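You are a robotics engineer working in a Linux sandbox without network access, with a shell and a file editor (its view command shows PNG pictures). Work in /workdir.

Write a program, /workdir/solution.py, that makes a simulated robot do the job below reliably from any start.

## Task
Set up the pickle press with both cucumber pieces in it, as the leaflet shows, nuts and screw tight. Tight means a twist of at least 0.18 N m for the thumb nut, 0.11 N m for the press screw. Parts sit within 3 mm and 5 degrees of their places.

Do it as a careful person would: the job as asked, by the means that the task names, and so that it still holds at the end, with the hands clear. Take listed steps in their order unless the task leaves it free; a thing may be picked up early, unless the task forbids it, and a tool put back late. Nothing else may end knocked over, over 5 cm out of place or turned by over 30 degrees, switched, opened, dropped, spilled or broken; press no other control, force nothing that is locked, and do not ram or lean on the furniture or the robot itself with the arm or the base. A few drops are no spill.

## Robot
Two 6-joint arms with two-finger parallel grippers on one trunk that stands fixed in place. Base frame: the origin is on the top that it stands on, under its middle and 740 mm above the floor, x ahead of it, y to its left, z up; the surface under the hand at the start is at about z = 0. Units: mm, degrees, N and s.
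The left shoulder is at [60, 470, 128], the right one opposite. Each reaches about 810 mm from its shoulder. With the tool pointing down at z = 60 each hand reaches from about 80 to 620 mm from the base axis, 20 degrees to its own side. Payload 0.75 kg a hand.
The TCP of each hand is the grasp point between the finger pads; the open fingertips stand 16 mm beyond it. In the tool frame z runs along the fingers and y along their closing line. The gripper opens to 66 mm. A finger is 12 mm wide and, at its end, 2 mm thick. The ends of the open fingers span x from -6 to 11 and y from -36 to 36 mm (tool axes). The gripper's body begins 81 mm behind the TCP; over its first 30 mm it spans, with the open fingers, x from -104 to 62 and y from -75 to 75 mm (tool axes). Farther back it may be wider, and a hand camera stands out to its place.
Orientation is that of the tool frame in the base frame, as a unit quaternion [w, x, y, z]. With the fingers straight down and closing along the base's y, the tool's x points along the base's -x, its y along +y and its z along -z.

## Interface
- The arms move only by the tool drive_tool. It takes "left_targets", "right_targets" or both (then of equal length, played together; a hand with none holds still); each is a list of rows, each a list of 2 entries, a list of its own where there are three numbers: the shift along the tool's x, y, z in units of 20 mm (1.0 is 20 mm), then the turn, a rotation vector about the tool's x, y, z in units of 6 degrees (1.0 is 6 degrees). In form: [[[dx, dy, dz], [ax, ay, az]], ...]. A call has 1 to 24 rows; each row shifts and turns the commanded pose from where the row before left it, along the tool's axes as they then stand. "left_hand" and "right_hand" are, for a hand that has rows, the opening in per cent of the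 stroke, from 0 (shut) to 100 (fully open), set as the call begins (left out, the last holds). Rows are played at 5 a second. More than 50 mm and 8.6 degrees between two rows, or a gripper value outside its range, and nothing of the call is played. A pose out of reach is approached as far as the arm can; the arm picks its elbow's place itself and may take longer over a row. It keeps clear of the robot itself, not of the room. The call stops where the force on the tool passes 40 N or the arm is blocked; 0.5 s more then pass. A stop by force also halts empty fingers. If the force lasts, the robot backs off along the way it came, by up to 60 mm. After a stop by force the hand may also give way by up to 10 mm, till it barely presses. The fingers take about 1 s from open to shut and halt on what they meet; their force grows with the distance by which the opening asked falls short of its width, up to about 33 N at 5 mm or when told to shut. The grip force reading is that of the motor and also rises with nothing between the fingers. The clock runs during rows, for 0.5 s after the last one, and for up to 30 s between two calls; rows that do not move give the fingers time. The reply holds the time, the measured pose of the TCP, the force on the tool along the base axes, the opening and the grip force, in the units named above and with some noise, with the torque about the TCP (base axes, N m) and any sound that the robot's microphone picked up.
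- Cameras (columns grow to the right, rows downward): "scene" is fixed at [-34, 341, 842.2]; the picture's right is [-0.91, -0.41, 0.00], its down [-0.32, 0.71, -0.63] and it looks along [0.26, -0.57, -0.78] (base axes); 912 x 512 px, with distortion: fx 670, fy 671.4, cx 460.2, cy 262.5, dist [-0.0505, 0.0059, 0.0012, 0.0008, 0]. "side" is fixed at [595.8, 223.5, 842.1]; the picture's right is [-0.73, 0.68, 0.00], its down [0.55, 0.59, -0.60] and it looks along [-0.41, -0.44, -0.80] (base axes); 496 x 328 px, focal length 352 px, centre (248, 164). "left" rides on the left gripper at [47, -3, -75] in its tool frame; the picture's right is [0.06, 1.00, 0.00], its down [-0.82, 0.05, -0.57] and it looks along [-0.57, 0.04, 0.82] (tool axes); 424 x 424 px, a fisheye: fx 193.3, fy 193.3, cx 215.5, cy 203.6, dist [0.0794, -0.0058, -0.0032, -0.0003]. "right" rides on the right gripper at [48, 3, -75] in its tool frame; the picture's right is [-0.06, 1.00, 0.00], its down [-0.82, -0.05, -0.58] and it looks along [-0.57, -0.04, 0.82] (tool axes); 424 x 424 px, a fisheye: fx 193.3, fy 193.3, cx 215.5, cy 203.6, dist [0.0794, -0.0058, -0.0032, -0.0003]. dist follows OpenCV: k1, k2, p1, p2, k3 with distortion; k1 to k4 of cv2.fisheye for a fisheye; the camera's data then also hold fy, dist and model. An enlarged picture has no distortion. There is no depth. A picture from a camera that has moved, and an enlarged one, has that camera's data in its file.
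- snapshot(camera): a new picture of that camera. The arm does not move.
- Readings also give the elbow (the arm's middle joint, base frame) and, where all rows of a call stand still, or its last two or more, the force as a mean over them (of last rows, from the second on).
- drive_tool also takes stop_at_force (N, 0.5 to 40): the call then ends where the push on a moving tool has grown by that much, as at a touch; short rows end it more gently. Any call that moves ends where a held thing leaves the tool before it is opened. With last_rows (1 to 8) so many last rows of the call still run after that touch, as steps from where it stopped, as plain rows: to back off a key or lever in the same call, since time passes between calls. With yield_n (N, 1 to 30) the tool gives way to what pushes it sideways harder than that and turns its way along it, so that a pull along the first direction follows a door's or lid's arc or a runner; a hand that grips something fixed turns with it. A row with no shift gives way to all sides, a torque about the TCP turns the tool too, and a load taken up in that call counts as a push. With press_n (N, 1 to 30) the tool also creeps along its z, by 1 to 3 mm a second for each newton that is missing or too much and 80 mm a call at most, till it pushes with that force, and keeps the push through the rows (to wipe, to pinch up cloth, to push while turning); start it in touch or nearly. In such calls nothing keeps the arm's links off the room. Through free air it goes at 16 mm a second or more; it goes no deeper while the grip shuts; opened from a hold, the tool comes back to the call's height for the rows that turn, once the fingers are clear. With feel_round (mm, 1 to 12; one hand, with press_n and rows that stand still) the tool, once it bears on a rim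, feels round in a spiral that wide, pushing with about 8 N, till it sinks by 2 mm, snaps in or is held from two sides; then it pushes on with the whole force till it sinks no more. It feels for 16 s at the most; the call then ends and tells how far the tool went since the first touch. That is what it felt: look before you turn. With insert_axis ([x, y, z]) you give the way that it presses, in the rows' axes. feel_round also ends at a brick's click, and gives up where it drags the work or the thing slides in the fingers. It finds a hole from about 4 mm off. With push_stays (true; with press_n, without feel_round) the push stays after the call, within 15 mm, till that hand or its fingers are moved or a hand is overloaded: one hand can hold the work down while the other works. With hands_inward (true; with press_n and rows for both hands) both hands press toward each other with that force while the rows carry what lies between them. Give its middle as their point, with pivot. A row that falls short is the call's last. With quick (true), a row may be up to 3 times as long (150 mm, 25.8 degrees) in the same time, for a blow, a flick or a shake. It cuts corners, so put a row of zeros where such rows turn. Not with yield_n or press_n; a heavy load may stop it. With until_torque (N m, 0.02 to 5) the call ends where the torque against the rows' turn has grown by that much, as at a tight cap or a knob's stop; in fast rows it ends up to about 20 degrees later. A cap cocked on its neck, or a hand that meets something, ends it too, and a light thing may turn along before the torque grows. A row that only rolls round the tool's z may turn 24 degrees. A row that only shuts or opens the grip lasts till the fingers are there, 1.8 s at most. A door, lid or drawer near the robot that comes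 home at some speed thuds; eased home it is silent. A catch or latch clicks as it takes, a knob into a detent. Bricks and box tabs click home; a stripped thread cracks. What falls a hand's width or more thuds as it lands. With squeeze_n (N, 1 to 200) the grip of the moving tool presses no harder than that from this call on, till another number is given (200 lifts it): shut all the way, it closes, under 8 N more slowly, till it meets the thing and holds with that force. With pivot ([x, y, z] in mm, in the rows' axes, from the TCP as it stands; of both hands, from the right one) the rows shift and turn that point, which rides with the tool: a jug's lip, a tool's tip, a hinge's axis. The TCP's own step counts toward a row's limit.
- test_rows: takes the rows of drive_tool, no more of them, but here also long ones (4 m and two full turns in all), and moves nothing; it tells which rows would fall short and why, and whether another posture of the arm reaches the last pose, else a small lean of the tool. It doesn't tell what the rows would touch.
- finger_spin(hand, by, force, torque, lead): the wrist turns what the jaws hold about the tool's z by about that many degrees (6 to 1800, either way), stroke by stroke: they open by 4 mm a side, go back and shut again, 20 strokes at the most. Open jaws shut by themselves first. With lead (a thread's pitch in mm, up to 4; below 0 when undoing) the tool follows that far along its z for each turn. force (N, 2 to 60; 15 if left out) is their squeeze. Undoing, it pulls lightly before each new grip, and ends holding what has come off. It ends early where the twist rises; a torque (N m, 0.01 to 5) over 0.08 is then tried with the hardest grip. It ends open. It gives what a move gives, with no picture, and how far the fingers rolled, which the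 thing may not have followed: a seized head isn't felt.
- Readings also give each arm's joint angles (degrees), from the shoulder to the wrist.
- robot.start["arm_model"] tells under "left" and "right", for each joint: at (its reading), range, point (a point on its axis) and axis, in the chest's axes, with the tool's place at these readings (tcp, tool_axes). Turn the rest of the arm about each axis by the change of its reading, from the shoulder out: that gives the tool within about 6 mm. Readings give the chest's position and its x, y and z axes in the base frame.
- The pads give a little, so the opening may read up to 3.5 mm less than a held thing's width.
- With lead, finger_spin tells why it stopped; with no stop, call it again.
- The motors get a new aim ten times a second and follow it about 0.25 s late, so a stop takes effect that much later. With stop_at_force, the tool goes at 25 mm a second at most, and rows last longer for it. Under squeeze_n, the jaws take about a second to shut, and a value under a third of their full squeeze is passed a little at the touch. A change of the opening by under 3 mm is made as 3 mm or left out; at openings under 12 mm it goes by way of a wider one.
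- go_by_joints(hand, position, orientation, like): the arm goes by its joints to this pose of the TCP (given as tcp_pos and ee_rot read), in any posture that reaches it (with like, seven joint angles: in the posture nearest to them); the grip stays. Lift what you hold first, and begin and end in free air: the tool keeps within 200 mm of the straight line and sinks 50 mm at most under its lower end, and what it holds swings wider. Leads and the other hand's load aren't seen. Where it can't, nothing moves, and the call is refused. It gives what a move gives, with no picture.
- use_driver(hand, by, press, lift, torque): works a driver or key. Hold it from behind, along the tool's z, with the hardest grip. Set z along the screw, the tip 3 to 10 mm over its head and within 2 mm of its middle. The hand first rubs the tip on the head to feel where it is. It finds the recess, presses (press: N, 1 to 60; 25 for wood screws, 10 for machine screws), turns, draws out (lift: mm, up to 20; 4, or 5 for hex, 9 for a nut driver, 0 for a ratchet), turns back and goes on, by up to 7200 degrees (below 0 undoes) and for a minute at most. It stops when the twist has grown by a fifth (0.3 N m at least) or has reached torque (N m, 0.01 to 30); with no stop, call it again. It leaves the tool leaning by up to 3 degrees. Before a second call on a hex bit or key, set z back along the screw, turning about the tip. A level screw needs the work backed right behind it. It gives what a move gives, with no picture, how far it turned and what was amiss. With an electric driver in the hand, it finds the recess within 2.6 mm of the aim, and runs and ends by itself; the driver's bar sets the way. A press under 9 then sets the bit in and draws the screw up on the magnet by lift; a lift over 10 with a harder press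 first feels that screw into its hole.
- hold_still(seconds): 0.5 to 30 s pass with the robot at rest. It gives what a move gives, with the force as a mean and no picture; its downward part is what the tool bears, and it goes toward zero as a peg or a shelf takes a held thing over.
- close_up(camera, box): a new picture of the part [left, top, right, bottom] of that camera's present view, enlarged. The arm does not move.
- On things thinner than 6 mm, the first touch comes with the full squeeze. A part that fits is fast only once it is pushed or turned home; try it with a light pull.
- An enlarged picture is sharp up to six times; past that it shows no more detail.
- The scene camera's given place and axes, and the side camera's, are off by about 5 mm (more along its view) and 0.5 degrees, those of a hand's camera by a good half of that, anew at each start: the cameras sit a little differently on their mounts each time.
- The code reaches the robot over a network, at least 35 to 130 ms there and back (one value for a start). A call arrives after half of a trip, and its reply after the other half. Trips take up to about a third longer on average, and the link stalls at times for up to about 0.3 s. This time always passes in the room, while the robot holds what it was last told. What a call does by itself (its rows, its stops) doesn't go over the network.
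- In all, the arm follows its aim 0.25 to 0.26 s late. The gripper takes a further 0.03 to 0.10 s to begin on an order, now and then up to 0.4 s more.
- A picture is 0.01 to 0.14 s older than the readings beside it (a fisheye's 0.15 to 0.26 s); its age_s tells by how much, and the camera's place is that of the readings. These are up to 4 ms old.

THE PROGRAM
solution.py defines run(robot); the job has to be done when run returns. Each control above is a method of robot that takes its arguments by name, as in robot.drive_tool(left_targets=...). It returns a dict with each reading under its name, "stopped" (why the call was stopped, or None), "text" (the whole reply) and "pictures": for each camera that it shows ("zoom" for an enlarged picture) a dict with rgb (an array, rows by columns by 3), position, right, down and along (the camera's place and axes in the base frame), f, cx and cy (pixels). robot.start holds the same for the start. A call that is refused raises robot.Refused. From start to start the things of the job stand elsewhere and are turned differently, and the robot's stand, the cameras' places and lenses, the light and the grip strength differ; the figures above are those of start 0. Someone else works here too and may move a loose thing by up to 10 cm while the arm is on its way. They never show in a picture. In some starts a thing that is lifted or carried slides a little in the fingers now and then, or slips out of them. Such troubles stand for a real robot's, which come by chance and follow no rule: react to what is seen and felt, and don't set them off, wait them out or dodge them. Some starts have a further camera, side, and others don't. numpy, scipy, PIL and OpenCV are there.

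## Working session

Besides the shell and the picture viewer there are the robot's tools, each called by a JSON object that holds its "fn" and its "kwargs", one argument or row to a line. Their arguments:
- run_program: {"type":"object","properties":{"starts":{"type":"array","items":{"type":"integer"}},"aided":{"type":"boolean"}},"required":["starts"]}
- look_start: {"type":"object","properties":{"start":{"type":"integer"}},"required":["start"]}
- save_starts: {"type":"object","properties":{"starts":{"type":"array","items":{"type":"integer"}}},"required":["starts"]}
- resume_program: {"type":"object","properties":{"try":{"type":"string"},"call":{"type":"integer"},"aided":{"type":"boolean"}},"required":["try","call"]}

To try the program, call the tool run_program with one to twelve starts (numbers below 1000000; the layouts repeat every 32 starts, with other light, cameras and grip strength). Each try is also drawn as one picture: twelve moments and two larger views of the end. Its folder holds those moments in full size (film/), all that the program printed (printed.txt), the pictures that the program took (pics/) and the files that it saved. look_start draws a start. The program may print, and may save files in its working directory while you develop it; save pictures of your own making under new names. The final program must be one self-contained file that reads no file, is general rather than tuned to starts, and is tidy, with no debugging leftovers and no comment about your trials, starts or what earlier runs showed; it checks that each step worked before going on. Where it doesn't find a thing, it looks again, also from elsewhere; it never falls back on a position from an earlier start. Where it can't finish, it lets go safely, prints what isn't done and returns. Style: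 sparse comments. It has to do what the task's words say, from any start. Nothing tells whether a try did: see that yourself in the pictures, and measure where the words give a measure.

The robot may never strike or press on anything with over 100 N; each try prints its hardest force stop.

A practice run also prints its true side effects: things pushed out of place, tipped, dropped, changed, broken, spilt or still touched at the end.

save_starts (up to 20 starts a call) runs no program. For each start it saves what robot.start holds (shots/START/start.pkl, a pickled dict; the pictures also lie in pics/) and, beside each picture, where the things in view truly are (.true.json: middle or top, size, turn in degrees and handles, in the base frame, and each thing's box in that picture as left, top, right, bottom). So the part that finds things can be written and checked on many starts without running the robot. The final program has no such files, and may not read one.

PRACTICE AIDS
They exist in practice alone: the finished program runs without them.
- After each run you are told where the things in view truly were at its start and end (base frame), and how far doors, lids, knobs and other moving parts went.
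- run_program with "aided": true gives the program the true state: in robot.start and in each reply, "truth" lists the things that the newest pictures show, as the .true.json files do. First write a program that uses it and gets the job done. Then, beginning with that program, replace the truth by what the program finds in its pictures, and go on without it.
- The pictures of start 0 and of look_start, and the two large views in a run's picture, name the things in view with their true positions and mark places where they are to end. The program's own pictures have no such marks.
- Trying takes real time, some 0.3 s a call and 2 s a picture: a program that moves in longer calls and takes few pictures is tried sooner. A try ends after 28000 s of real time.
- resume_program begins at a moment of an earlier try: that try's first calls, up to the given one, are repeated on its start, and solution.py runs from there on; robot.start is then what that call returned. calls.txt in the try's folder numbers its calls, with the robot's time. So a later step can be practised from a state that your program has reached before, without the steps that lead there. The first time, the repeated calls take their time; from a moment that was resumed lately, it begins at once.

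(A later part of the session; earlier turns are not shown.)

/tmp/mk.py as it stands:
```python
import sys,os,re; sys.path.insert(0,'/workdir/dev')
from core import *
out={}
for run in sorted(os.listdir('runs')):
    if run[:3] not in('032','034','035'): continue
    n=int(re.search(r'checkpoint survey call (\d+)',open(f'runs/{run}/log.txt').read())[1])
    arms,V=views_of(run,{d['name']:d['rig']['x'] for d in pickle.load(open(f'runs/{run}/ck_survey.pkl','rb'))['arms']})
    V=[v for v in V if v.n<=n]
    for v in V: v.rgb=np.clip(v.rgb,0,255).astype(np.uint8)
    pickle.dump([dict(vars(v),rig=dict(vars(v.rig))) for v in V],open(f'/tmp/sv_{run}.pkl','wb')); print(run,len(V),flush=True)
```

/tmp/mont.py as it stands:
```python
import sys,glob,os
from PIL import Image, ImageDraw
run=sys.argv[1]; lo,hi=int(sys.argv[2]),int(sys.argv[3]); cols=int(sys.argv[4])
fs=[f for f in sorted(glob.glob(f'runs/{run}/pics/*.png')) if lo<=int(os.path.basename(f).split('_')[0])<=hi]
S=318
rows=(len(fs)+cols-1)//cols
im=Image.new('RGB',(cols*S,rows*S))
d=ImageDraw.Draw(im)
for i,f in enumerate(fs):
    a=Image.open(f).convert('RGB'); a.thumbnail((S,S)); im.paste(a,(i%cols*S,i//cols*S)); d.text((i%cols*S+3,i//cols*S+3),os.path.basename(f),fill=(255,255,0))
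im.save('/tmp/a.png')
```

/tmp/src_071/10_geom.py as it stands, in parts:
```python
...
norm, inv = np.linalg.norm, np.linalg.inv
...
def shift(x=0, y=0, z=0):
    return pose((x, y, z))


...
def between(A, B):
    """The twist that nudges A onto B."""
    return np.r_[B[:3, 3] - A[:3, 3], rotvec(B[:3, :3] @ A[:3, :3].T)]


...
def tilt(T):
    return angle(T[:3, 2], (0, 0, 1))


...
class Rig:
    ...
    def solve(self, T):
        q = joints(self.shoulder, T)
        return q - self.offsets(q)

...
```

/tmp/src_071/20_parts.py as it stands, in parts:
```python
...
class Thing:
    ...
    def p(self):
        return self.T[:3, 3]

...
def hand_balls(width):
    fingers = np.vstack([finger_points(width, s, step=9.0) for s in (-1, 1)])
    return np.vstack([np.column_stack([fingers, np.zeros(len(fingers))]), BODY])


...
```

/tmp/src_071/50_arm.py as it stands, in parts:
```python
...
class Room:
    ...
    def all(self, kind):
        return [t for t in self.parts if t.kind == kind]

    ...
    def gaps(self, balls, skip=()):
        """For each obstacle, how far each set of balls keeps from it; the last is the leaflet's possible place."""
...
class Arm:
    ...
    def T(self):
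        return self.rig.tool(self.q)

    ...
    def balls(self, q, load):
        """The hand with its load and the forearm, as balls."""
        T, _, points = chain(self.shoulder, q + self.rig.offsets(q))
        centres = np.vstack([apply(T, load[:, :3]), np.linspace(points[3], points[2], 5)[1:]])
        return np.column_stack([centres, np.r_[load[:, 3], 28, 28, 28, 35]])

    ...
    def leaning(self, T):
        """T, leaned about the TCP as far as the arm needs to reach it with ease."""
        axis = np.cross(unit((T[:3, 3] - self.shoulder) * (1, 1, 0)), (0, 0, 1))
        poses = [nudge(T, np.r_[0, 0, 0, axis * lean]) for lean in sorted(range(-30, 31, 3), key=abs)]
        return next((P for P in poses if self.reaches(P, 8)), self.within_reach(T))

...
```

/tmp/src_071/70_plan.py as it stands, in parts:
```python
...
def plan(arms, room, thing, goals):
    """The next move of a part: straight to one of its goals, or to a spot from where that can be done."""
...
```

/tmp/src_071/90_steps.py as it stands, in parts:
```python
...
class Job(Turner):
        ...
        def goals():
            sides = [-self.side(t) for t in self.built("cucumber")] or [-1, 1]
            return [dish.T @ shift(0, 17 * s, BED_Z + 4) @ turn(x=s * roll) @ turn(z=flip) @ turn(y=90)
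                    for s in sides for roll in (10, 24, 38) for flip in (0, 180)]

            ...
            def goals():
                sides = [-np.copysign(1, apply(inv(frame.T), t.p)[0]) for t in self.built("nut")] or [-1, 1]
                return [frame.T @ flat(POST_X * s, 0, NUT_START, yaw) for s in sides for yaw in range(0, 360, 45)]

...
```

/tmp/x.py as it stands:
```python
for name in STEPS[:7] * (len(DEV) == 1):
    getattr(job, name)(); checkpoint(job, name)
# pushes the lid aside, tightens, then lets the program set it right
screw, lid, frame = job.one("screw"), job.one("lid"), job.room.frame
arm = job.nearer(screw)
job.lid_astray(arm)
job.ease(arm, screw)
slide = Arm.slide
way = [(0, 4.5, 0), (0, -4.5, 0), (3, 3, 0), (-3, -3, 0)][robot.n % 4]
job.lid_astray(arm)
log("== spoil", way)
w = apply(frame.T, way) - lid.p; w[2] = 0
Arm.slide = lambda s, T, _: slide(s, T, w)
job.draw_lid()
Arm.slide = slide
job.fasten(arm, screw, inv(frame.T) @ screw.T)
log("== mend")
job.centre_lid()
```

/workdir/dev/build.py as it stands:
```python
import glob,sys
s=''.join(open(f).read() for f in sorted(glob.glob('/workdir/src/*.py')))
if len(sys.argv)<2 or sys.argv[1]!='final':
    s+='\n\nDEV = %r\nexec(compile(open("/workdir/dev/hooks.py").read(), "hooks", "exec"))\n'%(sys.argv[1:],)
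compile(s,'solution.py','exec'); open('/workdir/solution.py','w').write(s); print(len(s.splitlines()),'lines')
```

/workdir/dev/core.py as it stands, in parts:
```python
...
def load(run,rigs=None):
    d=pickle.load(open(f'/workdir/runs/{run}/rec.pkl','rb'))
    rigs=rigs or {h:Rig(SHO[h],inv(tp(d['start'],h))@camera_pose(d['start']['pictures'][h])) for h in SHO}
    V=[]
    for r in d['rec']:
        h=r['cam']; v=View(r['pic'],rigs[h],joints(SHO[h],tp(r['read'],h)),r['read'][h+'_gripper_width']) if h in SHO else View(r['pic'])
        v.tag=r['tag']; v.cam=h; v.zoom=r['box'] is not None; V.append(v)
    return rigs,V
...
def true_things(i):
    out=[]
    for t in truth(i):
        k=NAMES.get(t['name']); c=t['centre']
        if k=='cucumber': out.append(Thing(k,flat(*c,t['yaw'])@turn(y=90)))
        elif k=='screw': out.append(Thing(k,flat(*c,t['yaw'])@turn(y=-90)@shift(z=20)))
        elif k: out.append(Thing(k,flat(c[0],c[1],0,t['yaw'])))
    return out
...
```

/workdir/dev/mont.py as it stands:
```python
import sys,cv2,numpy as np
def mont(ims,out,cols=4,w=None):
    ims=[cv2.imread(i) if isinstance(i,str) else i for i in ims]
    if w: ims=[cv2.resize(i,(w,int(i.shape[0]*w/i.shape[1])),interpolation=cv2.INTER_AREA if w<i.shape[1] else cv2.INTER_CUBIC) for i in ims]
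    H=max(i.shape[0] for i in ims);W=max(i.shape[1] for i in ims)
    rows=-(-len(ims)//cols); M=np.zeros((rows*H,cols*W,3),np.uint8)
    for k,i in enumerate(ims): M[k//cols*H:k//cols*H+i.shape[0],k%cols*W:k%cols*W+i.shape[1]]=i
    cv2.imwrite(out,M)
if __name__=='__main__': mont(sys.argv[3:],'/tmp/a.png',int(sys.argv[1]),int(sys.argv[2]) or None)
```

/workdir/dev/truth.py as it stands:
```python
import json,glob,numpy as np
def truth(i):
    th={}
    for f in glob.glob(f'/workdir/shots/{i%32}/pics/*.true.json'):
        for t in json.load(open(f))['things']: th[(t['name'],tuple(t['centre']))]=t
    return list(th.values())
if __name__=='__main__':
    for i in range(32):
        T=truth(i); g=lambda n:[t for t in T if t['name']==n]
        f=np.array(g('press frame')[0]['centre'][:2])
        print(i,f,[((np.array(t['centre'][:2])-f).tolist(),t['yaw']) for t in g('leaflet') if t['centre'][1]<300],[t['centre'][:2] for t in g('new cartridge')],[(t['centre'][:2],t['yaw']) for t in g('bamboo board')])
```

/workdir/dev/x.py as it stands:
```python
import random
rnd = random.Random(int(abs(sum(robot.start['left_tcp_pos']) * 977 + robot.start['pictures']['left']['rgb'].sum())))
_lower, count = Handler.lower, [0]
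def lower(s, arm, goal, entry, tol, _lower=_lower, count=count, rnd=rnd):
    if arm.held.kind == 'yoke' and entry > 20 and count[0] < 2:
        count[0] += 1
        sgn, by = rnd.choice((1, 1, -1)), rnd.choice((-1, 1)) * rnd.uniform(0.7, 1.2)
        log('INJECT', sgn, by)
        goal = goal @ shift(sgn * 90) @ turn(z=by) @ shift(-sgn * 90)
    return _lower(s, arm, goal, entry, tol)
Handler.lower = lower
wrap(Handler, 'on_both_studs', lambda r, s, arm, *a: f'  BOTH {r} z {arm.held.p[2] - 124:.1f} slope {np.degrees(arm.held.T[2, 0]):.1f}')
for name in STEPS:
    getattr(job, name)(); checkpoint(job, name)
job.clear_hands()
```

```bash
cd /workdir; cat dev/trial.py; cat dev/calls.py; cat dev/brief.sh; diff -r src /tmp/src_071 && echo same
```

```text
STEPS=['survey','seat_dish','load_cucumbers','lay_lid','fit_yoke','tighten_nuts','tighten_screw','centre_lid','slide_back']
def run(robot):
    """DEV = [last step] or [last step, run to resume, checkpoint]; last step 'x' runs dev/x.py"""
    t0=time.time(); robot=Tape(robot); steps=STEPS[:STEPS.index(DEV[0])+1] if DEV and DEV[0]!='x' else STEPS
    if len(DEV)>3:
        def far(o):
            st=pickle.load(open(f'/workdir/runs/{o[0]}/ck_{o[1]}.pkl','rb'))['arms']
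            return sum(norm(vec(*d['reply'][d['name']+'_tcp_pos'])-robot.start[d['name']+'_tcp_pos']) for d in st)
        DEV[1:]=min(zip(DEV[1::2],DEV[2::2]),key=far); log('resumed',DEV); steps=STEPS[:min(7,STEPS.index(DEV[2])+2)] if DEV[0]=='survey' else steps
    if len(DEV)>1: job=restore(robot,f'/workdir/runs/{DEV[1]}/ck_{DEV[2]}.pkl'); steps=steps[STEPS.index(DEV[2])+1:]
    else: job=Job(robot)
    try:
        if DEV and DEV[0]=='x': exec(compile(open('/workdir/dev/x.py').read(),'x','exec'),dict(globals(),job=job,robot=robot)); steps=[]
        for name in steps:
            getattr(job,name)()
            if name=='survey':
                for a in job.arms: log(a.name,a.rig.x)
                for t in job.room.parts: log(_p(t),round(float(t.score),2))
            checkpoint(job,name)
        for a in job.arms: job.park(a)
    except Exception: log(traceback.format_exc())
    log('wall',round(time.time()-t0))
# calls.py RUN FROM TO [name of a thing for its truth]
import sys; sys.path.insert(0,'/workdir/dev')
from core import *
run,a,b=sys.argv[1],int(sys.argv[2]),int(sys.argv[3]); want=sys.argv[4] if len(sys.argv)>4 else 'frame'
import os; n0=int(open(f'/workdir/runs/{run}/base.txt').read().split()[1]) if os.path.exists(f'/workdir/runs/{run}/base.txt') else 0
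for n,(name,k,r) in enumerate([x for x in tape(run) if 'refused' not in x[2]],n0):
    if a<=n<=b:
        h=next((h for h in('left','right') if h+'_targets' in k or k.get('hand')==h),None)
        tr=r.get('truth'); tr=tr if isinstance(tr,list) else (tr or {}).get('things',[])
        t=[(np.int32(x['centre']).tolist(),int(x['yaw'])) for x in tr if want in x['name']]
        if h:
            rows=np.array(k.get(h+'_targets',[STILL]),float); T=tp(r,h)
            print(n,r['time'],len(rows),'roll',int(rows[:,1,2].sum()*6),{a[-4:]:round(b,1) for a,b in k.items() if isinstance(b,(int,float))},r[h+'_tcp_pos'],'lean %.0f'%(180-tilt(T)),'q',[r[h+'_joint angles'][i] for i in(1,3,6)],'w',r[h+'_gripper_width'],'F',r[h+'_force'],*t)
        else: print(n,name,*t)
#!/bin/bash
# brief.sh RUN [from time] [to time] [pattern]
awk -v a=${2:-0} -v b=${3:-99999} '{t=substr($0,2,6)+0; if (substr($0,1,1)!="[" || (t>=a && t<=b)) print}' /workdir/runs/$1/log.txt | grep -E "${4:-PLAN|==|STOPPED|!!| > |check #|lower #|REFUSED|spot|Error|File|wall}" | grep -v "| stops so far[^/]*$" | sed 's/  */ /g; s/\[ /[/g' | cut -c1-200
same
```

```bash
cd /workdir; python3 dev/build.py load_cucumbers
```

```text
2099 lines
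```

{"fn": "run_program", "kwargs": {
  "starts": [216],
  "aided": true
}}

```text
start 216: the program ran to its end; ended at 269 s after 138 calls; force stops 0; side effects: none; picture: runs/073_start216/film.png
truly, at the start (base frame, mm): enamel dish middle [470.0, 185.0, 25.0], turned 2.0 degrees; cucumber piece middle [154.0, 39.0, 15.0], turned 114.0 degrees; cucumber piece middle [443.0, 51.0, 15.0], turned -28.0 degrees; drop lid middle [433.0, -372.0, 15.0], turned 123.0 degrees; yoke bar middle [272.0, -104.0, 8.0], turned -91.0 degrees; thumb nut middle [143.0, -237.0, 8.0], turned -111.0 degrees; thumb nut middle [218.0, -379.0, 8.0], turned -35.0 degrees; press screw middle [146.0, -113.0, 21.0], turned -1.0 degrees; bamboo board middle [275.0, 95.0, 5.0], turned -90.0 degrees; press frame middle [395.0, -120.0, 62.0], turned -90.0 degrees; screw stand middle [300.0, -298.0, 11.0], turned -90.0 degrees; new cartridge middle [335.0, 300.0, 38.0], turned 90.0 degrees; leaflet middle [614.0, -120.0, 133.0], turned -90.0 degrees; lock knob middle [355.0, 470.0, 159.0], turned -90.0 degrees; sealing collar middle [355.0, 470.0, 116.0], turned -90.0 degrees; filter housing middle [355.0, 470.0, 87.0], turned 90.0 degrees
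truly, at the end (base frame, mm): enamel dish middle [394.0, -119.0, 47.0], turned -89.0 degrees; cucumber piece middle [370.0, -118.0, 41.0], turned 91.0 degrees; cucumber piece middle [417.0, -112.0, 41.0], turned -89.0 degrees; drop lid middle [433.0, -372.0, 15.0], turned 123.0 degrees; yoke bar middle [272.0, -104.0, 8.0], turned -91.0 degrees; thumb nut middle [143.0, -237.0, 8.0], turned -111.0 degrees; thumb nut middle [218.0, -379.0, 8.0], turned -35.0 degrees; press screw middle [146.0, -113.0, 21.0], turned -1.0 degrees; lock knob middle [355.0, 470.0, 159.0], turned -90.0 degrees; filter housing middle [355.0, 470.0, 87.0], turned 90.0 degrees; stained cartridge middle [355.0, 470.0, 70.0], turned 90.0 degrees; new cartridge middle [335.0, 300.0, 38.0], turned 90.0 degrees; screw stand middle [300.0, -298.0, 11.0], turned -90.0 degrees; leaflet middle [614.0, 500.0, 133.0], turned -90.0 degrees; steel tray middle [335.0, 660.0, 14.0], turned -90.0 degrees; press frame middle [395.0, -119.0, 62.0], turned -89.0 degrees
```

```bash
cd /workdir; sed 's/  */ /g' runs/073_start216/log.txt | cut -c1-190 | sed -n 12,80p; python3 dev/calls.py 073_start216 80 112
```

```text
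[ 87.7] nut [ 145.07 -239.59 -0.42] h-4.5 t0.0 s0.92/147 TRUE [143.0, -237.0, 8.0] -111.0 0 0.86
[ 87.7] dish [473.43 181.99 0.42] h2.6 t0.2 s0.73/594 TRUE [470.0, 185.0, 25.0] 2.0 0 0.53
[ 87.7] cartridge [338.71 297.84 -0.26] h9.3 t0.0 s0.85/89 TRUE [335.0, 300.0, 38.0] 90.0 0 0.81
[ 106.7] == checkpoint survey call 47
[ 106.7] PLAN dish [473.43 181.99 0.42] left final=True cost 9.1 lean 28 G [ -5.63 -41. 43.12] goal [ 397.81 -123.5 22.3 ] tilt 0>0
[ 111.3] refit #50 True dish [473.05 183.29 0.64] h3.0 t0.3 s0.68/114 TRUE [470.0, 185.0, 25.0] 2.0 0
[ 115.5] picked #53 w 2.5 off [ 0.16 0.28 0.74 -0.51 0.1 -0.31]
[ 125.5] refit #58 True dish [ 399.39 -121.47 41.39] h-90.1 t0.4 s0.89/93 TRUE [396.0, -120.0, 65.0] -90.0 1
[ 125.5] inspect #58 w 2.5 off [ 0.71 0.51 0.68 0.12 0.05 -0.35] dish [ 399.39 -121.47 41.39] h-90.1 t0.4 s0.89/93 TRUE [396.0, -120.0, 65.0] -90.0 1
[ 125.5] refit #58 True frame [ 397.8 -123.53 0.3 ] h89.7 t0.2 s0.87/33 TRUE [395.0, -120.0, 62.0] -90.0 0
[ 134.1] settle [ 0.39 -3.32 4.39] -> [ 0.09 -0.48 0.27 -0.1 0.38 -0.25] 6 True
[ 139.6] sink False [-1.06 -0.61 -3.78] F [-8.8 18.8 5.9]
[ 139.6] lower #68 [ 1.06 0.61 3.78 0.68 -0.43 0.44] F [-8.8 18.8 5.9]
[ 144.3] refit #73 True frame [ 397.66 -122.96 1.22] h89.8 t0.3 s0.88/111 TRUE [395.0, -121.0, 62.0] -90.0 0
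[ 144.3] refit #73 True dish [ 398.27 -122.91 23.29] h-90.0 t0.4 s0.99/174 TRUE [396.0, -120.0, 47.0] -90.0 0
[ 144.3] check #73 [ 0.72 -0. 0.07 -0.31 0.16 0.13]
[ 145.3] == checkpoint seat_dish call 74
[ 145.3] PLAN cucumber [447.66 48.07 14.73] left final=True cost 29.1 lean 28 G [-10.12 -0. -19.37] goal [ 415.21 -122.75 46.33] tilt 90>90
[ 160.5] refit #77 True cucumber [446.61 47.92 15.81] h151.7 t89.9 s0.91/183 TRUE [443.0, 51.0, 15.0] -28.0 0
[ 164.9] picked #80 w 27.7 off [ 0.47 -0.01 0.13 0.14 -0.12 -0.02]
[ 172.0] refit #84 True cucumber [ 415.7 -124.74 110.87] h89.7 t97.3 s0.90/124 TRUE [413.0, -121.0, 110.0] -90.0 28
[ 172.0] inspect #84 w 27.7 off [ 0.78 0.2 1.21 0.02 -1.12 -0.54] cucumber [ 415.7 -124.74 110.87] h89.7 t97.3 s0.90/124 TRUE [413.0, -121.0, 110.0] -90.0 28
[ 172.0] refit #84 True frame [ 399.37 -120.75 0.06] h89.3 t0.3 s0.50/18 TRUE [395.0, -121.0, 62.0] -90.0 0
[ 181.5] refit #88 True frame [ 397.97 -124.06 0.9 ] h89.9 t0.3 s0.90/216 TRUE [395.0, -121.0, 62.0] -90.0 0
[ 181.5] FIND_FRAME #88 frame [ 397.97 -124.06 0.9 ] h89.9 t0.3 s0.90/216 TRUE [395.0, -121.0, 62.0] -90.0 0
[ 194.3] refit #94 True cucumber [ 415.6 -122.26 98.97] h90.1 t94.8 s0.90/122 TRUE [412.0, -119.0, 99.0] -89.0 26
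[ 194.3] inspect #94 w 27.7 off [ 0.87 0.29 1.18 0. -1.18 -0.6 ] cucumber [ 415.6 -122.26 98.97] h90.1 t94.8 s0.90/122 TRUE [412.0, -119.0, 99.0] -89.0 26
[ 194.3] refit #94 True frame [ 398.24 -123.84 -0.79] h89.9 t0.3 s0.84/38 TRUE [395.0, -121.0, 62.0] -90.0 0
[ 202.9] settle [ 4.36 -6.46 0.03] -> [ 0.6 -1.18 6.49 -0.3 -0.1 -0.19] 6 False
[ 204.5] sink True [ 0.85 -1.68 7.2 ] F [-1.8 4.4 -0.3]
[ 209.3] sink True [-2.7 -2.46 1.18] F [ 6.3 -13.2 -0.8]
[ 209.3] lower #103 [ 2.7 2.46 -2.18 0.65 0.39 0.12] F [ 6.3 -13.2 -0.8]
[ 219.6] refit #109 True frame [ 397.1 -122.44 -0.51] h90.5 t0.2 s0.79/53 TRUE [395.0, -119.0, 62.0] -89.0 0
[ 219.6] refit #109 True cucumber [ 414.41 -117.84 40.51] h-90.5 t89.5 s0.96/174 TRUE [411.0, -114.0, 41.0] -90.0 23
[ 219.6] lies_flat #109 True [-4.2 16.7 18.99]
[ 219.6] PLAN cucumber [156.63 37.4 13.73] right final=True cost 1.9 lean 1 G [-9. 0. -0.] goal [ 380.75 -122.37 44.55] tilt 91>90
[ 235.0] refit #114 True cucumber [156.98 35.3 14.55] h113.4 t91.6 s0.98/197 TRUE [154.0, 39.0, 15.0] 114.0 0
[ 239.2] picked #117 w 27.7 off [-1.02 -0.01 -1.71 0.09 -0.01 -0.24]
[ 245.5] refit #121 True cucumber [ 379.85 -120.93 103.72] h89.3 t86.7 s0.86/138 TRUE [379.0, -117.0, 105.0] 90.0 24
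[ 245.5] inspect #121 w 27.7 off [-1.71 0.35 1.43 -0.95 -4.02 -0.71] cucumber [ 379.85 -120.93 103.72] h89.3 t86.7 s0.86/138 TRUE [379.0, -117.0, 105.0] 90.0 24
[ 245.5] refit #121 True frame [ 397.55 -123.28 -0.28] h90.4 t0.2 s0.96/65 TRUE [395.0, -119.0, 62.0] -89.0 0
[ 248.4] sink True [-0.27 -0.74 -0.55] F [-0.4 -0.6 -0.1]
[ 255.6] sink True [ 0.87 -1.82 -2.16] F [-9.3 -7.4 8. ]
[ 255.6] lower #127 [-0.87 1.82 1.16 0.28 1.6 -0.35] F [-9.3 -7.4 8. ]
[ 261.1] refit #133 True frame [ 397.85 -122.66 0.97] h90.3 t0.0 s0.98/104 TRUE [395.0, -119.0, 62.0] -89.0 0
[ 261.1] refit #133 True cucumber [ 373.41 -123.51 42.06] h-89.5 t89.7 s0.79/157 TRUE [370.0, -118.0, 41.0] 91.0 1
[ 261.1] lies_flat #133 True [ 0.76 -25.2 18.95]
[ 263.1] refit #136 True frame [ 397.77 -123.23 -0.02] h90.5 t0.2 s0.90/132 TRUE [395.0, -119.0, 62.0] -89.0 0
[ 263.1] refit #136 True cucumber [ 419.98 -115.91 41.04] h-89.8 t89.5 s0.67/110 TRUE [417.0, -112.0, 41.0] -89.0 68
[ 263.1] lies_flat #136 True [-6.88 21.61 19.05]
[ 264.4] == checkpoint load_cucumbers call 137
[ 269.1] wall 207
80 164.9 2 roll 0 {'ze_n': 200, 'hand': 0.0} [463.5, 44.4, 23.8] lean 27 q [37.9, 77.1, 27.6] w 27.7 F [-3.5, 3.4, 1.4] ([395, -121, 62], -90)
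81 166.3 4 roll 0 {} [463.6, 45.3, 33.9] lean 27 q [36.8, 76.9, 27.1] w 27.7 F [-0.6, 0.6, -4.5] ([395, -121, 62], -90)
82 172.0 23 roll 63 {} [410.7, -138.7, 118.5] lean 42 q [50.9, 39.9, -35.0] w 27.7 F [1.1, -2.3, 1.2] ([395, -121, 62], -90)
83 snapshot ([395, -121, 62], -90)
84 close_up ([395, -121, 62], -90)
85 177.7 24 roll -42 {} [298.2, 391.9, 294.6] lean 1 q [-19.5, 97.3, -34.5] w 27.7 F [3.7, -1.9, 2.8]
86 178.7 2 roll 0 {} [296.9, 392.5, 293.7] lean 1 q [-19.8, 97.7, -34.5] w 27.7 F [4.8, -1.6, 2.8]
87 181.5 11 roll -45 {'hand': 100.0} [395.0, -118.4, 283.3] lean 8 q [24.7, 44.7, 2.3] w 65.9 F [-6.5, -7.8, -5.3] ([395, -121, 62], -90)
88 snapshot ([395, -121, 62], -90)
89 186.7 9 roll 46 {'hand': 100.0} [297.2, -383.9, 291.7] lean 3 q [-19.2, 97.6, 20.2] w 65.9 F [3.6, 2.3, 4.2]
90 187.7 2 roll 0 {} [298.3, 393.5, 299.7] lean 1 q [-18.9, 95.7, -34.4] w 27.7 F [-3.7, 1.1, -4.4] ([395, -121, 62], -90)
91 193.2 24 roll 43 {} [410.7, -136.4, 105.9] lean 39 q [53.0, 37.1, -35.0] w 27.7 F [-5.0, 10.4, -1.5] ([395, -121, 62], -90)
92 194.3 3 roll 0 {} [410.8, -136.7, 106.0] lean 40 q [53.1, 37.0, -35.0] w 27.7 F [-5.1, 10.0, -1.1] ([395, -121, 62], -90)
93 snapshot ([395, -121, 62], -90)
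94 close_up ([395, -121, 62], -90)
95 195.9 4 roll 0 {} [407.0, -132.2, 100.3] lean 35 q [57.2, 28.1, -37.1] w 27.7 F [-6.1, 12.1, -2.8] ([395, -121, 62], -90)
96 197.1 3 roll 0 {} [410.7, -137.5, 91.4] lean 35 q [61.9, 20.7, -37.4] w 27.7 F [2.0, -4.7, 1.0] ([395, -121, 62], -90)
97 198.3 3 roll 0 {} [410.9, -137.9, 94.3] lean 35 q [62.2, 19.6, -37.5] w 27.7 F [-2.9, 6.4, -0.6] ([395, -121, 62], -90)
98 199.4 3 roll 0 {} [410.6, -138.1, 95.8] lean 35 q [62.3, 19.1, -37.5] w 27.7 F [-3.6, 7.4, -1.0] ([395, -121, 62], -90)
99 200.6 3 roll 0 {} [411.2, -137.5, 96.6] lean 35 q [63.7, 15.9, -37.6] w 27.7 F [-2.1, 5.3, -1.0] ([395, -121, 62], -90)
100 201.8 3 roll 0 {} [411.0, -137.7, 92.6] lean 34 q [64.0, 16.2, -37.5] w 27.7 F [-2.6, 4.8, -1.0] ([395, -121, 62], -90)
101 202.9 3 roll 0 {} [411.0, -137.6, 93.7] lean 34 q [64.8, 14.3, -37.5] w 27.7 F [-1.5, 3.5, 0.3] ([395, -121, 62], -90)
102 204.5 5 roll 0 {} [410.8, -137.2, 82.8] lean 33 q [65.4, 14.8, -37.4] w 27.7 F [-1.8, 4.4, -0.3] ([395, -121, 62], -90)
103 209.3 21 roll 0 {} [414.1, -136.2, 47.9] lean 34 q [62.0, 28.5, -36.4] w 27.6 F [6.3, -13.2, -0.8] ([395, -121, 62], -90)
104 210.4 3 roll 0 {} [414.3, -135.8, 47.9] lean 33 q [62.5, 27.3, -36.6] w 27.6 F [-8.5, 10.5, 1.7] ([395, -121, 62], -90)
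105 216.2 2 roll 0 {'hand': 53.0} [414.2, -136.3, 47.5] lean 34 q [62.5, 27.6, -36.7] w 29.4 F [-2.7, -0.1, 6.7] ([395, -121, 62], -90)
106 218.0 6 roll 0 {} [396.2, -111.9, 88.0] lean 33 q [49.2, 45.4, -35.8] w 34.6 F [7.7, -11.9, 0.3] ([395, -119, 62], -89)
107 219.6 5 roll 0 {'hand': 100.0} [396.1, -111.9, 105.3] lean 33 q [49.1, 42.0, -36.1] w 65.5 F [-0.3, 0.8, -3.4] ([395, -119, 62], -89)
108 snapshot ([395, -119, 62], -89)
109 close_up ([395, -119, 62], -89)
110 228.4 21 roll -93 {'hand': 100.0} [299.5, 395.3, 292.9] lean 1 q [-18.9, 97.0, 14.1] w 65.5 F [4.4, -1.5, 2.1]
111 233.9 24 roll -112 {'hand': 100.0} [150.0, 37.9, 73.4] lean 3 q [36.3, 65.5, -32.7] w 65.9 F [-0.4, 2.4, 2.2] ([395, -119, 62], -89)
112 235.0 3 roll 0 {'hand': 100.0} [150.1, 37.7, 73.0] lean 3 q [36.3, 65.6, -32.7] w 65.9 F [0.7, 2.0, 2.3] ([395, -119, 62], -89)
```

```bash
cd /workdir; for r in runs/0[5-7]*; do [ -f $r/log.txt ] && grep -HE "STOPPED" $r/log.txt | grep -viE "torque|twist" | cut -c1-170; done | tail -40; echo; grep -H "PLAN" runs/0[6-7]*/log.txt | awk '{for(i=1;i<=NF;i++) if($i=="cost" && $(i+1)>20 && $(i-1)=="final=True") print}' | sed 's/  */ /g' | cut -c1-130 | tail -40
```

```text
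runs/064_start168/log.txt:[ 241.4] STOPPED drive_tool stopped in row 6 (right hand): the held thing left the tool; the commanded pose is now the measured one
runs/064_start171/log.txt:[ 707.5] STOPPED drive_tool stopped in row 5 (right hand): the held thing left the tool; the commanded pose is now the measured one
runs/064_start172/log.txt:[ 489.6] STOPPED drive_tool stopped in row 9 (right hand): the held thing left the tool; the commanded pose is now the measured one
runs/064_start173/log.txt:[ 588.0] STOPPED drive_tool stopped in row 10 (left hand): the held thing left the tool; the commanded pose is now the measured one
runs/065_start131/log.txt:[ 637.0] STOPPED drive_tool stopped in row 7 (left hand): the held thing left the tool; the commanded pose is now the measured one
runs/065_start148/log.txt:[ 254.1] STOPPED drive_tool stopped in row 5 (right hand): the held thing left the tool; the commanded pose is now the measured one
runs/065_start148/log.txt:[ 703.2] STOPPED drive_tool stopped in row 6 (right hand): the held thing left the tool; the commanded pose is now the measured one
runs/065_start150/log.txt:[ 525.2] STOPPED drive_tool stopped in row 5 (left hand): the held thing left the tool; the commanded pose is now the measured one
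runs/066_start212/log.txt:[ 742.2] STOPPED drive_tool stopped in row 10 (right hand): the held thing left the tool; the commanded pose is now the measured one
runs/066_start214/log.txt:[ 210.6] STOPPED drive_tool stopped in row 5 (right hand): the held thing left the tool; the commanded pose is now the measured one
runs/066_start214/log.txt:[ 722.8] STOPPED drive_tool stopped in row 5 (right hand): the held thing left the tool; the commanded pose is now the measured one
runs/067_start148/log.txt:[ 311.0] STOPPED drive_tool stopped in row 7 (right hand): the held thing left the tool; the commanded pose is now the measured one
runs/067_start150/log.txt:[ 249.6] STOPPED drive_tool stopped in row 4 (right hand): the held thing left the tool; the commanded pose is now the measured one
runs/067_start168/log.txt:[ 331.8] STOPPED drive_tool stopped in row 9 (right hand): the arm was blocked; the commanded pose is now the measured one
runs/067_start168/log.txt:[ 336.5] STOPPED drive_tool stopped in row 7 (right hand): the held thing left the tool; the commanded pose is now the measured one
runs/067_start196/log.txt:[ 467.3] STOPPED drive_tool stopped in row 8 (right hand): the held thing left the tool; the commanded pose is now the measured one
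runs/067_start700026/log.txt:[ 225.3] STOPPED drive_tool stopped in row 11 (left hand): the held thing left the tool; the commanded pose is now the measured one
runs/067_start700026/log.txt:[ 297.1] STOPPED drive_tool stopped in row 5 (right hand): the held thing left the tool; the commanded pose is now the measured one
runs/067_start700026/log.txt:[ 574.5] STOPPED drive_tool stopped in row 7 (right hand): the held thing left the tool; the commanded pose is now the measured one
runs/067_start700026/log.txt:[ 841.3] STOPPED drive_tool stopped in row 7 (right hand): the held thing left the tool; the commanded pose is now the measured one
runs/069_start67/log.txt:[ 338.2] STOPPED drive_tool stopped in row 10 (right hand): the arm was blocked; the commanded pose is now the measured one
runs/069_start67/log.txt:[ 343.2] STOPPED drive_tool stopped in row 10 (right hand): the arm was blocked; the commanded pose is now the measured one
runs/069_start70/log.txt:[ 355.1] STOPPED drive_tool stopped in row 10 (right hand): the force on the tool passed its limit at 40 N (the readings are from after the stop)
runs/069_start71/log.txt:[ 354.4] STOPPED drive_tool stopped in row 4 (right hand): the arm was blocked; the commanded pose is now the measured one
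runs/069_start71/log.txt:[ 358.1] STOPPED drive_tool stopped in row 5 (right hand): the arm was blocked; the commanded pose is now the measured one
runs/069_start71/log.txt:[ 362.4] STOPPED drive_tool stopped in row 6 (right hand): the force on the tool passed its limit at 40 N (the readings are from after the stop);
runs/069_start72/log.txt:[ 248.7] STOPPED drive_tool stopped in row 4 (right hand): the held thing left the tool; the commanded pose is now the measured one
runs/069_start72/log.txt:[ 326.7] STOPPED drive_tool stopped in row 10 (right hand): the arm was blocked; the commanded pose is now the measured one
runs/069_start72/log.txt:[ 331.0] STOPPED drive_tool stopped in row 8 (right hand): the arm was blocked; the commanded pose is now the measured one
runs/069_start72/log.txt:[ 334.9] STOPPED drive_tool stopped in row 6 (right hand): the arm was blocked; the commanded pose is now the measured one
runs/069_start73/log.txt:[ 124.0] STOPPED drive_tool stopped in row 8 (right hand): the held thing left the tool; the commanded pose is now the measured one
runs/069_start73/log.txt:[ 367.4] STOPPED drive_tool stopped in row 5 (left hand): the arm was blocked; the commanded pose is now the measured one
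runs/069_start73/log.txt:[ 371.6] STOPPED drive_tool stopped in row 7 (left hand): the arm was blocked; the commanded pose is now the measured one
runs/069_start73/log.txt:[ 375.8] STOPPED drive_tool stopped in row 7 (left hand): the arm was blocked; the commanded pose is now the measured one
runs/070_start73/log.txt:[ 232.0] STOPPED drive_tool stopped in row 6 (right hand): the held thing left the tool; the commanded pose is now the measured one
runs/070_start73/log.txt:[ 397.2] STOPPED drive_tool stopped in row 11 (left hand): the arm was blocked; the commanded pose is now the measured one
runs/070_start73/log.txt:[ 402.0] STOPPED drive_tool stopped in row 9 (left hand): the arm was blocked; the commanded pose is now the measured one
runs/070_start73/log.txt:[ 406.1] STOPPED drive_tool stopped in row 6 (left hand): the arm was blocked; the commanded pose is now the measured one
runs/071_start72/log.txt:[ 207.2] STOPPED drive_tool stopped in row 6 (right hand): the held thing left the tool; the commanded pose is now the measured one
runs/071_start83/log.txt:[ 503.6] STOPPED drive_tool stopped in row 8 (right hand): the held thing left the tool; the commanded pose is now the measured one

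runs/060_start170/log.txt:[ 611.6] PLAN screw [ 113.07 -337.39 21.2 ] right final=True cost 23.9 lean 34 G [6.14 2.24 6.87] goal [
runs/061_start113/log.txt:[ 611.5] PLAN screw [ 301.76 -289.23 21.25] right final=True cost 22.9 lean 34 G [6.14 2.24 6.87] goal [
runs/061_start152/log.txt:[ 133.2] PLAN cucumber [447.64 48.45 14.94] left final=True cost 29.2 lean 27 G [-10.12 -0. -19.37] goal
runs/061_start160/log.txt:[ 639.5] PLAN screw [ 366.07 -333.15 20.41] right final=True cost 20.5 lean 29 G [1.24 0. 4.06] goal [ 3
runs/061_start170/log.txt:[ 627.1] PLAN screw [ 113.19 -336.94 21.27] right final=True cost 23.0 lean 33 G [6.14 2.24 6.87] goal [
runs/064_start168/log.txt:[ 181.6] PLAN cucumber [119.8 156.03 19.77] right final=True cost 20.1 lean 18 G [-9.98 0. 21.69] goal [
runs/064_start177/log.txt:[ 596.7] PLAN screw [ 301.85 -289.68 22.06] right final=True cost 22.8 lean 35 G [ 6.14 -2.24 6.87] goal
runs/066_start184/log.txt:[ 146.6] PLAN cucumber [446.93 48.19 14.63] left final=True cost 28.8 lean 28 G [-10.12 -0. -19.37] goal
runs/067_start168/log.txt:[ 186.9] PLAN cucumber [119.76 156.15 20.57] right final=True cost 20.7 lean 18 G [-9.98 0. -3.31] goal 
runs/067_start170/log.txt:[ 704.6] PLAN screw [ 113.12 -337.12 20.93] right final=True cost 23.5 lean 33 G [6.14 2.24 6.87] goal [
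runs/069_start72/log.txt:[ 192.0] PLAN cucumber [119.55 155.47 20.42] right final=True cost 20.9 lean 17 G [-9.98 0. -3.31] goal [
runs/069_start73/log.txt:[ 195.7] PLAN cucumber [183.1 10.39 12.02] right final=True cost inf lean 2 G [-9. 0. -0.] goal [ 331.07 
runs/070_start72/log.txt:[ 188.0] PLAN cucumber [119.8 155.57 20.36] right final=True cost 20.8 lean 17 G [-9.98 0. -3.31] goal [3
runs/070_start78/log.txt:[ 195.7] PLAN cucumber [191.94 143.25 18.74] right final=True cost 24.6 lean 18 G [-9.98 0. -3.31] goal [
runs/073_start216/log.txt:[ 145.3] PLAN cucumber [447.66 48.07 14.73] left final=True cost 29.1 lean 28 G [-10.12 -0. -19.37] goal
```

```bash
cd /workdir; cat dev/core.py | head -60; cat dev/plantest.py | head -50
```

```text
import glob,pickle,sys,time
sys.path.insert(0,'/workdir/dev')
for _f in sorted(glob.glob('/workdir/src/*.py')): exec(compile(open(_f).read(),_f,'exec'))
from mont import mont
from truth import truth
np.set_printoptions(precision=2,suppress=True,linewidth=170)
SHO={'left':vec(60,470,128),'right':vec(60,-470,128)}
def tp(r,h): q=r[h+'_ee_rot']; return pose(r[h+'_tcp_pos'],Rotation.from_quat([*q[1:],q[0]]).as_matrix())
def load(run,rigs=None):
    d=pickle.load(open(f'/workdir/runs/{run}/rec.pkl','rb'))
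    rigs=rigs or {h:Rig(SHO[h],inv(tp(d['start'],h))@camera_pose(d['start']['pictures'][h])) for h in SHO}
    V=[]
    for r in d['rec']:
        h=r['cam']; v=View(r['pic'],rigs[h],joints(SHO[h],tp(r['read'],h)),r['read'][h+'_gripper_width']) if h in SHO else View(r['pic'])
        v.tag=r['tag']; v.cam=h; v.zoom=r['box'] is not None; V.append(v)
    return rigs,V
NAMES={'enamel dish':'dish','cucumber piece':'cucumber','drop lid':'lid','yoke bar':'yoke','thumb nut':'nut','press screw':'screw','bamboo board':'board','screw stand':'stand','press frame':'frame'}
def true_things(i):
    out=[]
    for t in truth(i):
        k=NAMES.get(t['name']); c=t['centre']
        if k=='cucumber': out.append(Thing(k,flat(*c,t['yaw'])@turn(y=90)))
        elif k=='screw': out.append(Thing(k,flat(*c,t['yaw'])@turn(y=-90)@shift(z=20)))
        elif k: out.append(Thing(k,flat(c[0],c[1],0,t['yaw'])))
    return out
def draw(v,things,up=1.0,mask=False):
    im=cv2.resize(np.clip(v.rgb,0,255).astype(np.uint8)[...,::-1],None,fx=up,fy=up,interpolation=cv2.INTER_CUBIC)
    for t in things:
        for g in t.edges(v.origin):
            if len(g[0]):
                for u in v.project(apply(t.T,g[0])):
                    if abs(u).max()<3000: cv2.circle(im,(int(((u[0]+.5)*up-.5)*8),int(((u[1]+.5)*up-.5)*8)),7,(255,0,255),-1,cv2.LINE_AA,3)
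    if mask:
        m=cv2.resize(v.mask,im.shape[1::-1],interpolation=cv2.INTER_NEAREST); cv2.drawContours(im,cv2.findContours(m,cv2.RETR_LIST,cv2.CHAIN_APPROX_NONE)[0],-1,(0,255,255),1)
    return im
def report(matches):
    import collections; D=collections.defaultdict(list)
    for m in matches:
        r=-misses(m)/m['scale']
        for k in set(m['group']): s=(m['group']==k); D[(m['thing'].kind,k)].append((r[s&m['found']],s.sum()))
    for k in sorted(D):
        r=np.concatenate([x[0] for x in D[k]]); n=sum(x[1] for x in D[k])
        if len(r): print(k[0],int(k[1]),f'{len(r)}/{n} out {np.median(r):.2f} mad {np.median(abs(r-np.median(r))):.2f}')
def tape(run):
    out=[]
    with open(f'/workdir/runs/{run}/tape.pkl','rb') as f:
        while True:
            try: out.append(pickle.load(f))
            except EOFError: return out
def views_of(run,X=None):
    """all hand views of a run, rebuilt from its tape"""
    Tp=tape(run); dec=lambda p:dict(p,rgb=cv2.imdecode(p['rgb'],1))
    import os; root,n0=run,0
    while os.path.exists(f'/workdir/runs/{root}/base.txt'):
        root,n=open(f'/workdir/runs/{root}/base.txt').read().split(); n0=n0 or int(n)
    s0=pickle.load(open(f'/workdir/runs/{root}/tape.pkl','rb'))[2]
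    class R: start=dict(s0,pictures={c:dec(p) for c,p in s0['pictures'].items()})
    arms={h:Arm(R,h,Room()) for h in SHO}; V=[]
    if X is None:
        try: X=pickle.load(open(f'/workdir/runs/{run}/rigs.pkl','rb'))
import sys; sys.path.insert(0,'/workdir/dev')
from core import *
for i in map(int,sys.argv[1:]):
    class R: start=pickle.load(open(f'/workdir/shots/{i}/start.pkl','rb'))
    job=Job(R); room=job.room; room.parts=true_things(i); room.frame=room.all('frame')[0]
    out=[]
    def bring(thing,goals,put):
        for k in range(3):
            t0=time.time()
            m=plan(job.arms,room,thing,goals())
            if m.cost==np.inf: out.append(f'{thing.kind} FAIL'); thing.T=goals()[0]; break
            out.append(f'{thing.kind[:2]}:{m.arm.name[0]}{"" if m.final else "*"}{m.cost:.0f}/{180-tilt(thing.T@m.grip.G):.0f}'+(f' ({time.time()-t0:.0f}s)' if time.time()-t0>6 else '')); thing.T=m.goal
            if m.final: break
        job.placed.append(thing)
    job.bring=bring
    for s in ('seat_dish','load_cucumbers','lay_lid','fit_yoke','tighten_nuts','tighten_screw'):
        if hasattr(job,s): getattr(job,s)()
    print(i,room.frame.p[:2].astype(int),' '.join(out),flush=True)
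```

```bash
cd /workdir; cat > dev/hovertest.py <<'E'
import sys; sys.path.insert(0,'/workdir/dev')
from core import *
H={'dish':(25,0),'cucumber':(62,0),'lid':(35,25),'yoke':(55,0),'nut':(30,20),'screw':(20,0)}
for i in map(int,sys.argv[1:]):
    class R: start=pickle.load(open(f'/workdir/shots/{i}/start.pkl','rb'))
    job=Job(R); room=job.room; room.parts=true_things(i); room.frame=room.all('frame')[0]; room.home=room.frame.p.copy()
    out=[]
    def bring(thing,goals,put,arrived=None):
        for k in range(3):
            m=plan(job.arms,room,thing,goals())
            if m.cost==np.inf: out.append(f'{thing.kind} FAIL'); thing.T=goals()[0]; break
            h,aside=H[thing.kind] if m.final else (25,0)
            T0=shift(z=h)@m.goal@m.grip.G@shift(-aside); T=m.arm.leaning(T0)
            gap=lambda T:(lambda b:room.gaps(b[b[:,3]>0],[thing])[:-1].min())(m.arm.balls(m.arm.rig.solve(T),hand_balls(m.grip.width)))
            lean=norm(between(T0,T)[3:])
            out.append(f'{thing.kind[:2]}:{m.arm.name[0]}{"" if m.final else "*"}{m.cost:.0f}/{180-tilt(thing.T@m.grip.G):.0f}'+(f'[+{lean:.0f} gap {gap(T):.0f} at goal {gap(m.goal@m.grip.G):.0f}]' if lean>1 or gap(T)<15 else '')); thing.T=m.goal
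            if m.final: break
        job.placed.append(thing)
    job.bring=bring; job.make_room=lambda p:None
    for s in ('seat_dish','load_cucumbers','lay_lid','fit_yoke','tighten_nuts','tighten_screw'): getattr(job,s)()
    print(i,room.frame.p[:2].astype(int),' '.join(out),flush=True)
E
nproc; time (seq 0 31 | OMP_NUM_THREADS=1 xargs -P 4 -n 2 python3 dev/hovertest.py 2>&1 | sort -n)
```

```text
2
0 [ 395 -170] di:r5/16 cu:r2/0 cu:r8/0 li:r2/0 yo:r1/0 nu:r3/4[+3 gap 108 at goal 87] nu:r*23/28 nu:r0/0 sc:r3/28
1 [295 -70] di:l1/0[+3 gap 52 at goal 42] cu:l2/0 cu:l16/16 li:r2/0 yo:r1/0 nu:r*24/28[+6 gap 35 at goal 18] nu:r0/0[+6 gap 105 at goal 86] nu:r*20/16 nu:r0/0 sc:r11/34
2 [345 -70] di:l5/16 cu:l3/0[+6 gap 54 at goal 23] cu:l*19/0 cu:r2/0 li:r8/0 yo:r1/0 nu:r0/0 nu:r3/4[+9 gap 103 at goal 86] sc:r2/28
3 [345 -70] di:l8/16[+3 gap 30 at goal 24] cu:l2/0[+6 gap 54 at goal 23] cu:r14/22[+6 gap 64 at goal 6] li:r2/0 yo:r1/0 nu:r0/0 nu:r*25/28 nu:l0/0[+3 gap 107 at goal 86] sc:r2/28
4 [395 -70] di:l5/16 cu:l6/0[+3 gap 50 at goal 6] cu:r2/0 li:r2/0 yo:r1/0 nu:r0/0 nu:r*18/0 nu:l2/4[+9 gap 103 at goal 86] sc:r2/28
5 [ 395 -120] di:l9/28 cu:r7/15 cu:r15/0 li:r2/0 yo:r1/0 nu:r0/0 nu:r1/0[+9 gap 103 at goal 86] sc:r11/28
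6 [ 345 -120] di:l9/16[+3 gap 33 at goal 24] cu:l12/16[+3 gap 34 at goal 2] cu:r2/0 li:r2/0 yo:r1/0 nu:r0/0[+3 gap 107 at goal 86] nu:r0/0 sc:r*25/28 sc:r2/28
7 [345 -70] di:l6/16 cu:l2/0[+6 gap 54 at goal 23] cu:l*19/0 cu:r2/0 li:r2/0 yo:r1/0 nu:r0/0 nu:r3/4[+9 gap 103 at goal 86] sc:r6/28
8 [345 -70] di:l5/16 cu:r1/0 cu:r20/16 li:r8/0 yo:r0/0 nu:r0/0 nu:r3/4[+9 gap 103 at goal 86] sc:l13/34
9 [ 345 -170] di:r1/0 cu:r2/0 cu:r8/0 li:r2/0 yo:l*23/0 yo:r8/0 nu:r0/0 nu:r*19/16 nu:r0/0 sc:r*21/16 sc:r2/28
10 [345 -70] di:l5/16 cu:l5/0[+6 gap 54 at goal 23] cu:l*21/0 cu:r2/0 li:r2/0 yo:r1/0 nu:r0/0 nu:r2/4[+9 gap 103 at goal 86] sc:r21/34
11 [ 395 -170] di:r9/28 cu:l*23/0 cu:r8/15 cu:r2/0 li:r2/0 yo:r1/0 nu:r2/0 nu:r6/0 sc:r4/28
12 [ 395 -120] di:l9/28 cu:r22/22 cu:r2/0 li:r2/0 yo:r1/0 nu:r*24/28 nu:r0/0 nu:r3/4[+3 gap 110 at goal 87] sc:r2/28
13 [345 -70] di:l5/16 cu:r1/0 cu:l*18/0 cu:r2/0 li:r3/0 yo:r1/0 nu:r0/0 nu:r13/4[+9 gap 103 at goal 86] sc:r*16/0 sc:r1/28
14 [345 -70] di:l5/16 cu:r1/0 cu:r20/16 li:r5/16 yo:r1/0 nu:r0/0 nu:l0/0[+3 gap 107 at goal 86] sc:r7/28
15 [345 -70] di:l6/16 cu:l2/0[+6 gap 54 at goal 23] cu:l*18/0 cu:r2/0 li:r2/0 yo:r12/0 nu:r0/0 nu:r*21/16 nu:l0/0[+3 gap 107 at goal 86] sc:r3/28
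16 [ 345 -120] di:r5/16 cu:r2/0 cu:l*20/0 cu:r2/0 li:r2/0 yo:r7/0 nu:r0/0[+3 gap 107 at goal 86] nu:r0/0 sc:r2/28
17 [ 345 -120] di:l9/16[+3 gap 33 at goal 24] cu:r2/0 cu:r17/22 li:r13/16 yo:r1/0 nu:r0/0 nu:r0/0 sc:r15/34
18 [395 -70] di:l5/16 cu:r1/0 cu:l*24/0 cu:r2/0 li:r2/0 yo:r1/0 nu:r0/0 nu:r*19/0 nu:l2/4[+9 gap 103 at goal 86] sc:r1/28
19 [345 -70] di:l5/16 cu:r2/0 cu:r18/16[+6 gap 64 at goal 7] li:r2/0 yo:r1/0 nu:r*20/16 nu:r0/0 nu:r3/4[+9 gap 103 at goal 86] sc:r18/34
20 [395 -70] di:l5/16 cu:l6/0[+3 gap 50 at goal 6] cu:r2/0 li:r3/0 yo:r1/0 nu:r2/4 nu:r*18/0 nu:l2/4[+9 gap 103 at goal 86] sc:r2/28
21 [345 -70] di:l5/16 cu:l2/0[+6 gap 54 at goal 23] cu:l*24/0 cu:r2/0 li:r2/0 yo:r0/0 nu:r*19/16 nu:r0/0 nu:r3/4[+9 gap 103 at goal 86] sc:r2/28
22 [395 -70] di:l5/16 cu:l6/0[+3 gap 50 at goal 6] cu:r2/0 li:r2/0 yo:r1/0 nu:r1/0 nu:r*19/0 nu:l2/4[+9 gap 103 at goal 86] sc:r2/28
23 [ 395 -120] di:l25/28 cu:r2/0 cu:l*21/0 cu:r2/0 li:r4/0 yo:r1/0 nu:r*24/28 nu:r0/0 nu:r1/0[+9 gap 103 at goal 86] sc:r17/28
24 [ 395 -120] di:l9/28 cu:r2/0 cu:l*21/0 cu:r2/0 li:r2/0 yo:r1/0 nu:r0/0 nu:r1/0[+9 gap 103 at goal 86] sc:r2/28
25 [345 -70] di:l5/16 cu:l2/0[+6 gap 54 at goal 23] cu:r8/0 li:r2/0 yo:r1/0 nu:r0/0 nu:r3/4[+9 gap 103 at goal 86] sc:r2/28
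26 [ 395 -120] di:l10/28 cu:l*24/0 cu:r8/15 cu:r8/0 li:r2/0 yo:r1/0 nu:r0/0 nu:r1/0[+9 gap 103 at goal 86] sc:r*19/0 sc:r2/28
27 [ 345 -120] di:l9/16[+3 gap 33 at goal 24] cu:r6/0 cu:r6/0 li:r5/0 yo:r1/0 nu:r*21/16 nu:r0/0 nu:r0/0[+3 gap 107 at goal 86] sc:l*16/0 sc:r1/28
28 [345 -70] di:l6/16 cu:l3/0[+6 gap 54 at goal 23] cu:l*18/0 cu:r2/0 li:r2/0 yo:r2/0 nu:r10/0 nu:r2/4[+9 gap 103 at goal 86] sc:r14/34
29 [ 395 -120] di:l9/28 cu:r6/0 cu:r8/15 li:r2/0 yo:r1/0 nu:r0/0 nu:r1/0[+9 gap 103 at goal 86] sc:r2/28
30 [ 395 -120] di:l9/28 cu:r2/0 cu:r10/15 li:r16/16 yo:r1/0 nu:r0/0 nu:r1/0[+9 gap 103 at goal 86] sc:r2/28
31 [ 395 -120] di:l9/28 cu:r12/0 cu:r2/0 li:r2/0 yo:r9/0 nu:r0/0 nu:r1/0[+9 gap 103 at goal 86] sc:r2/28
real	6m35.608s
user	12m56.327s
sys	0m1.511s
```

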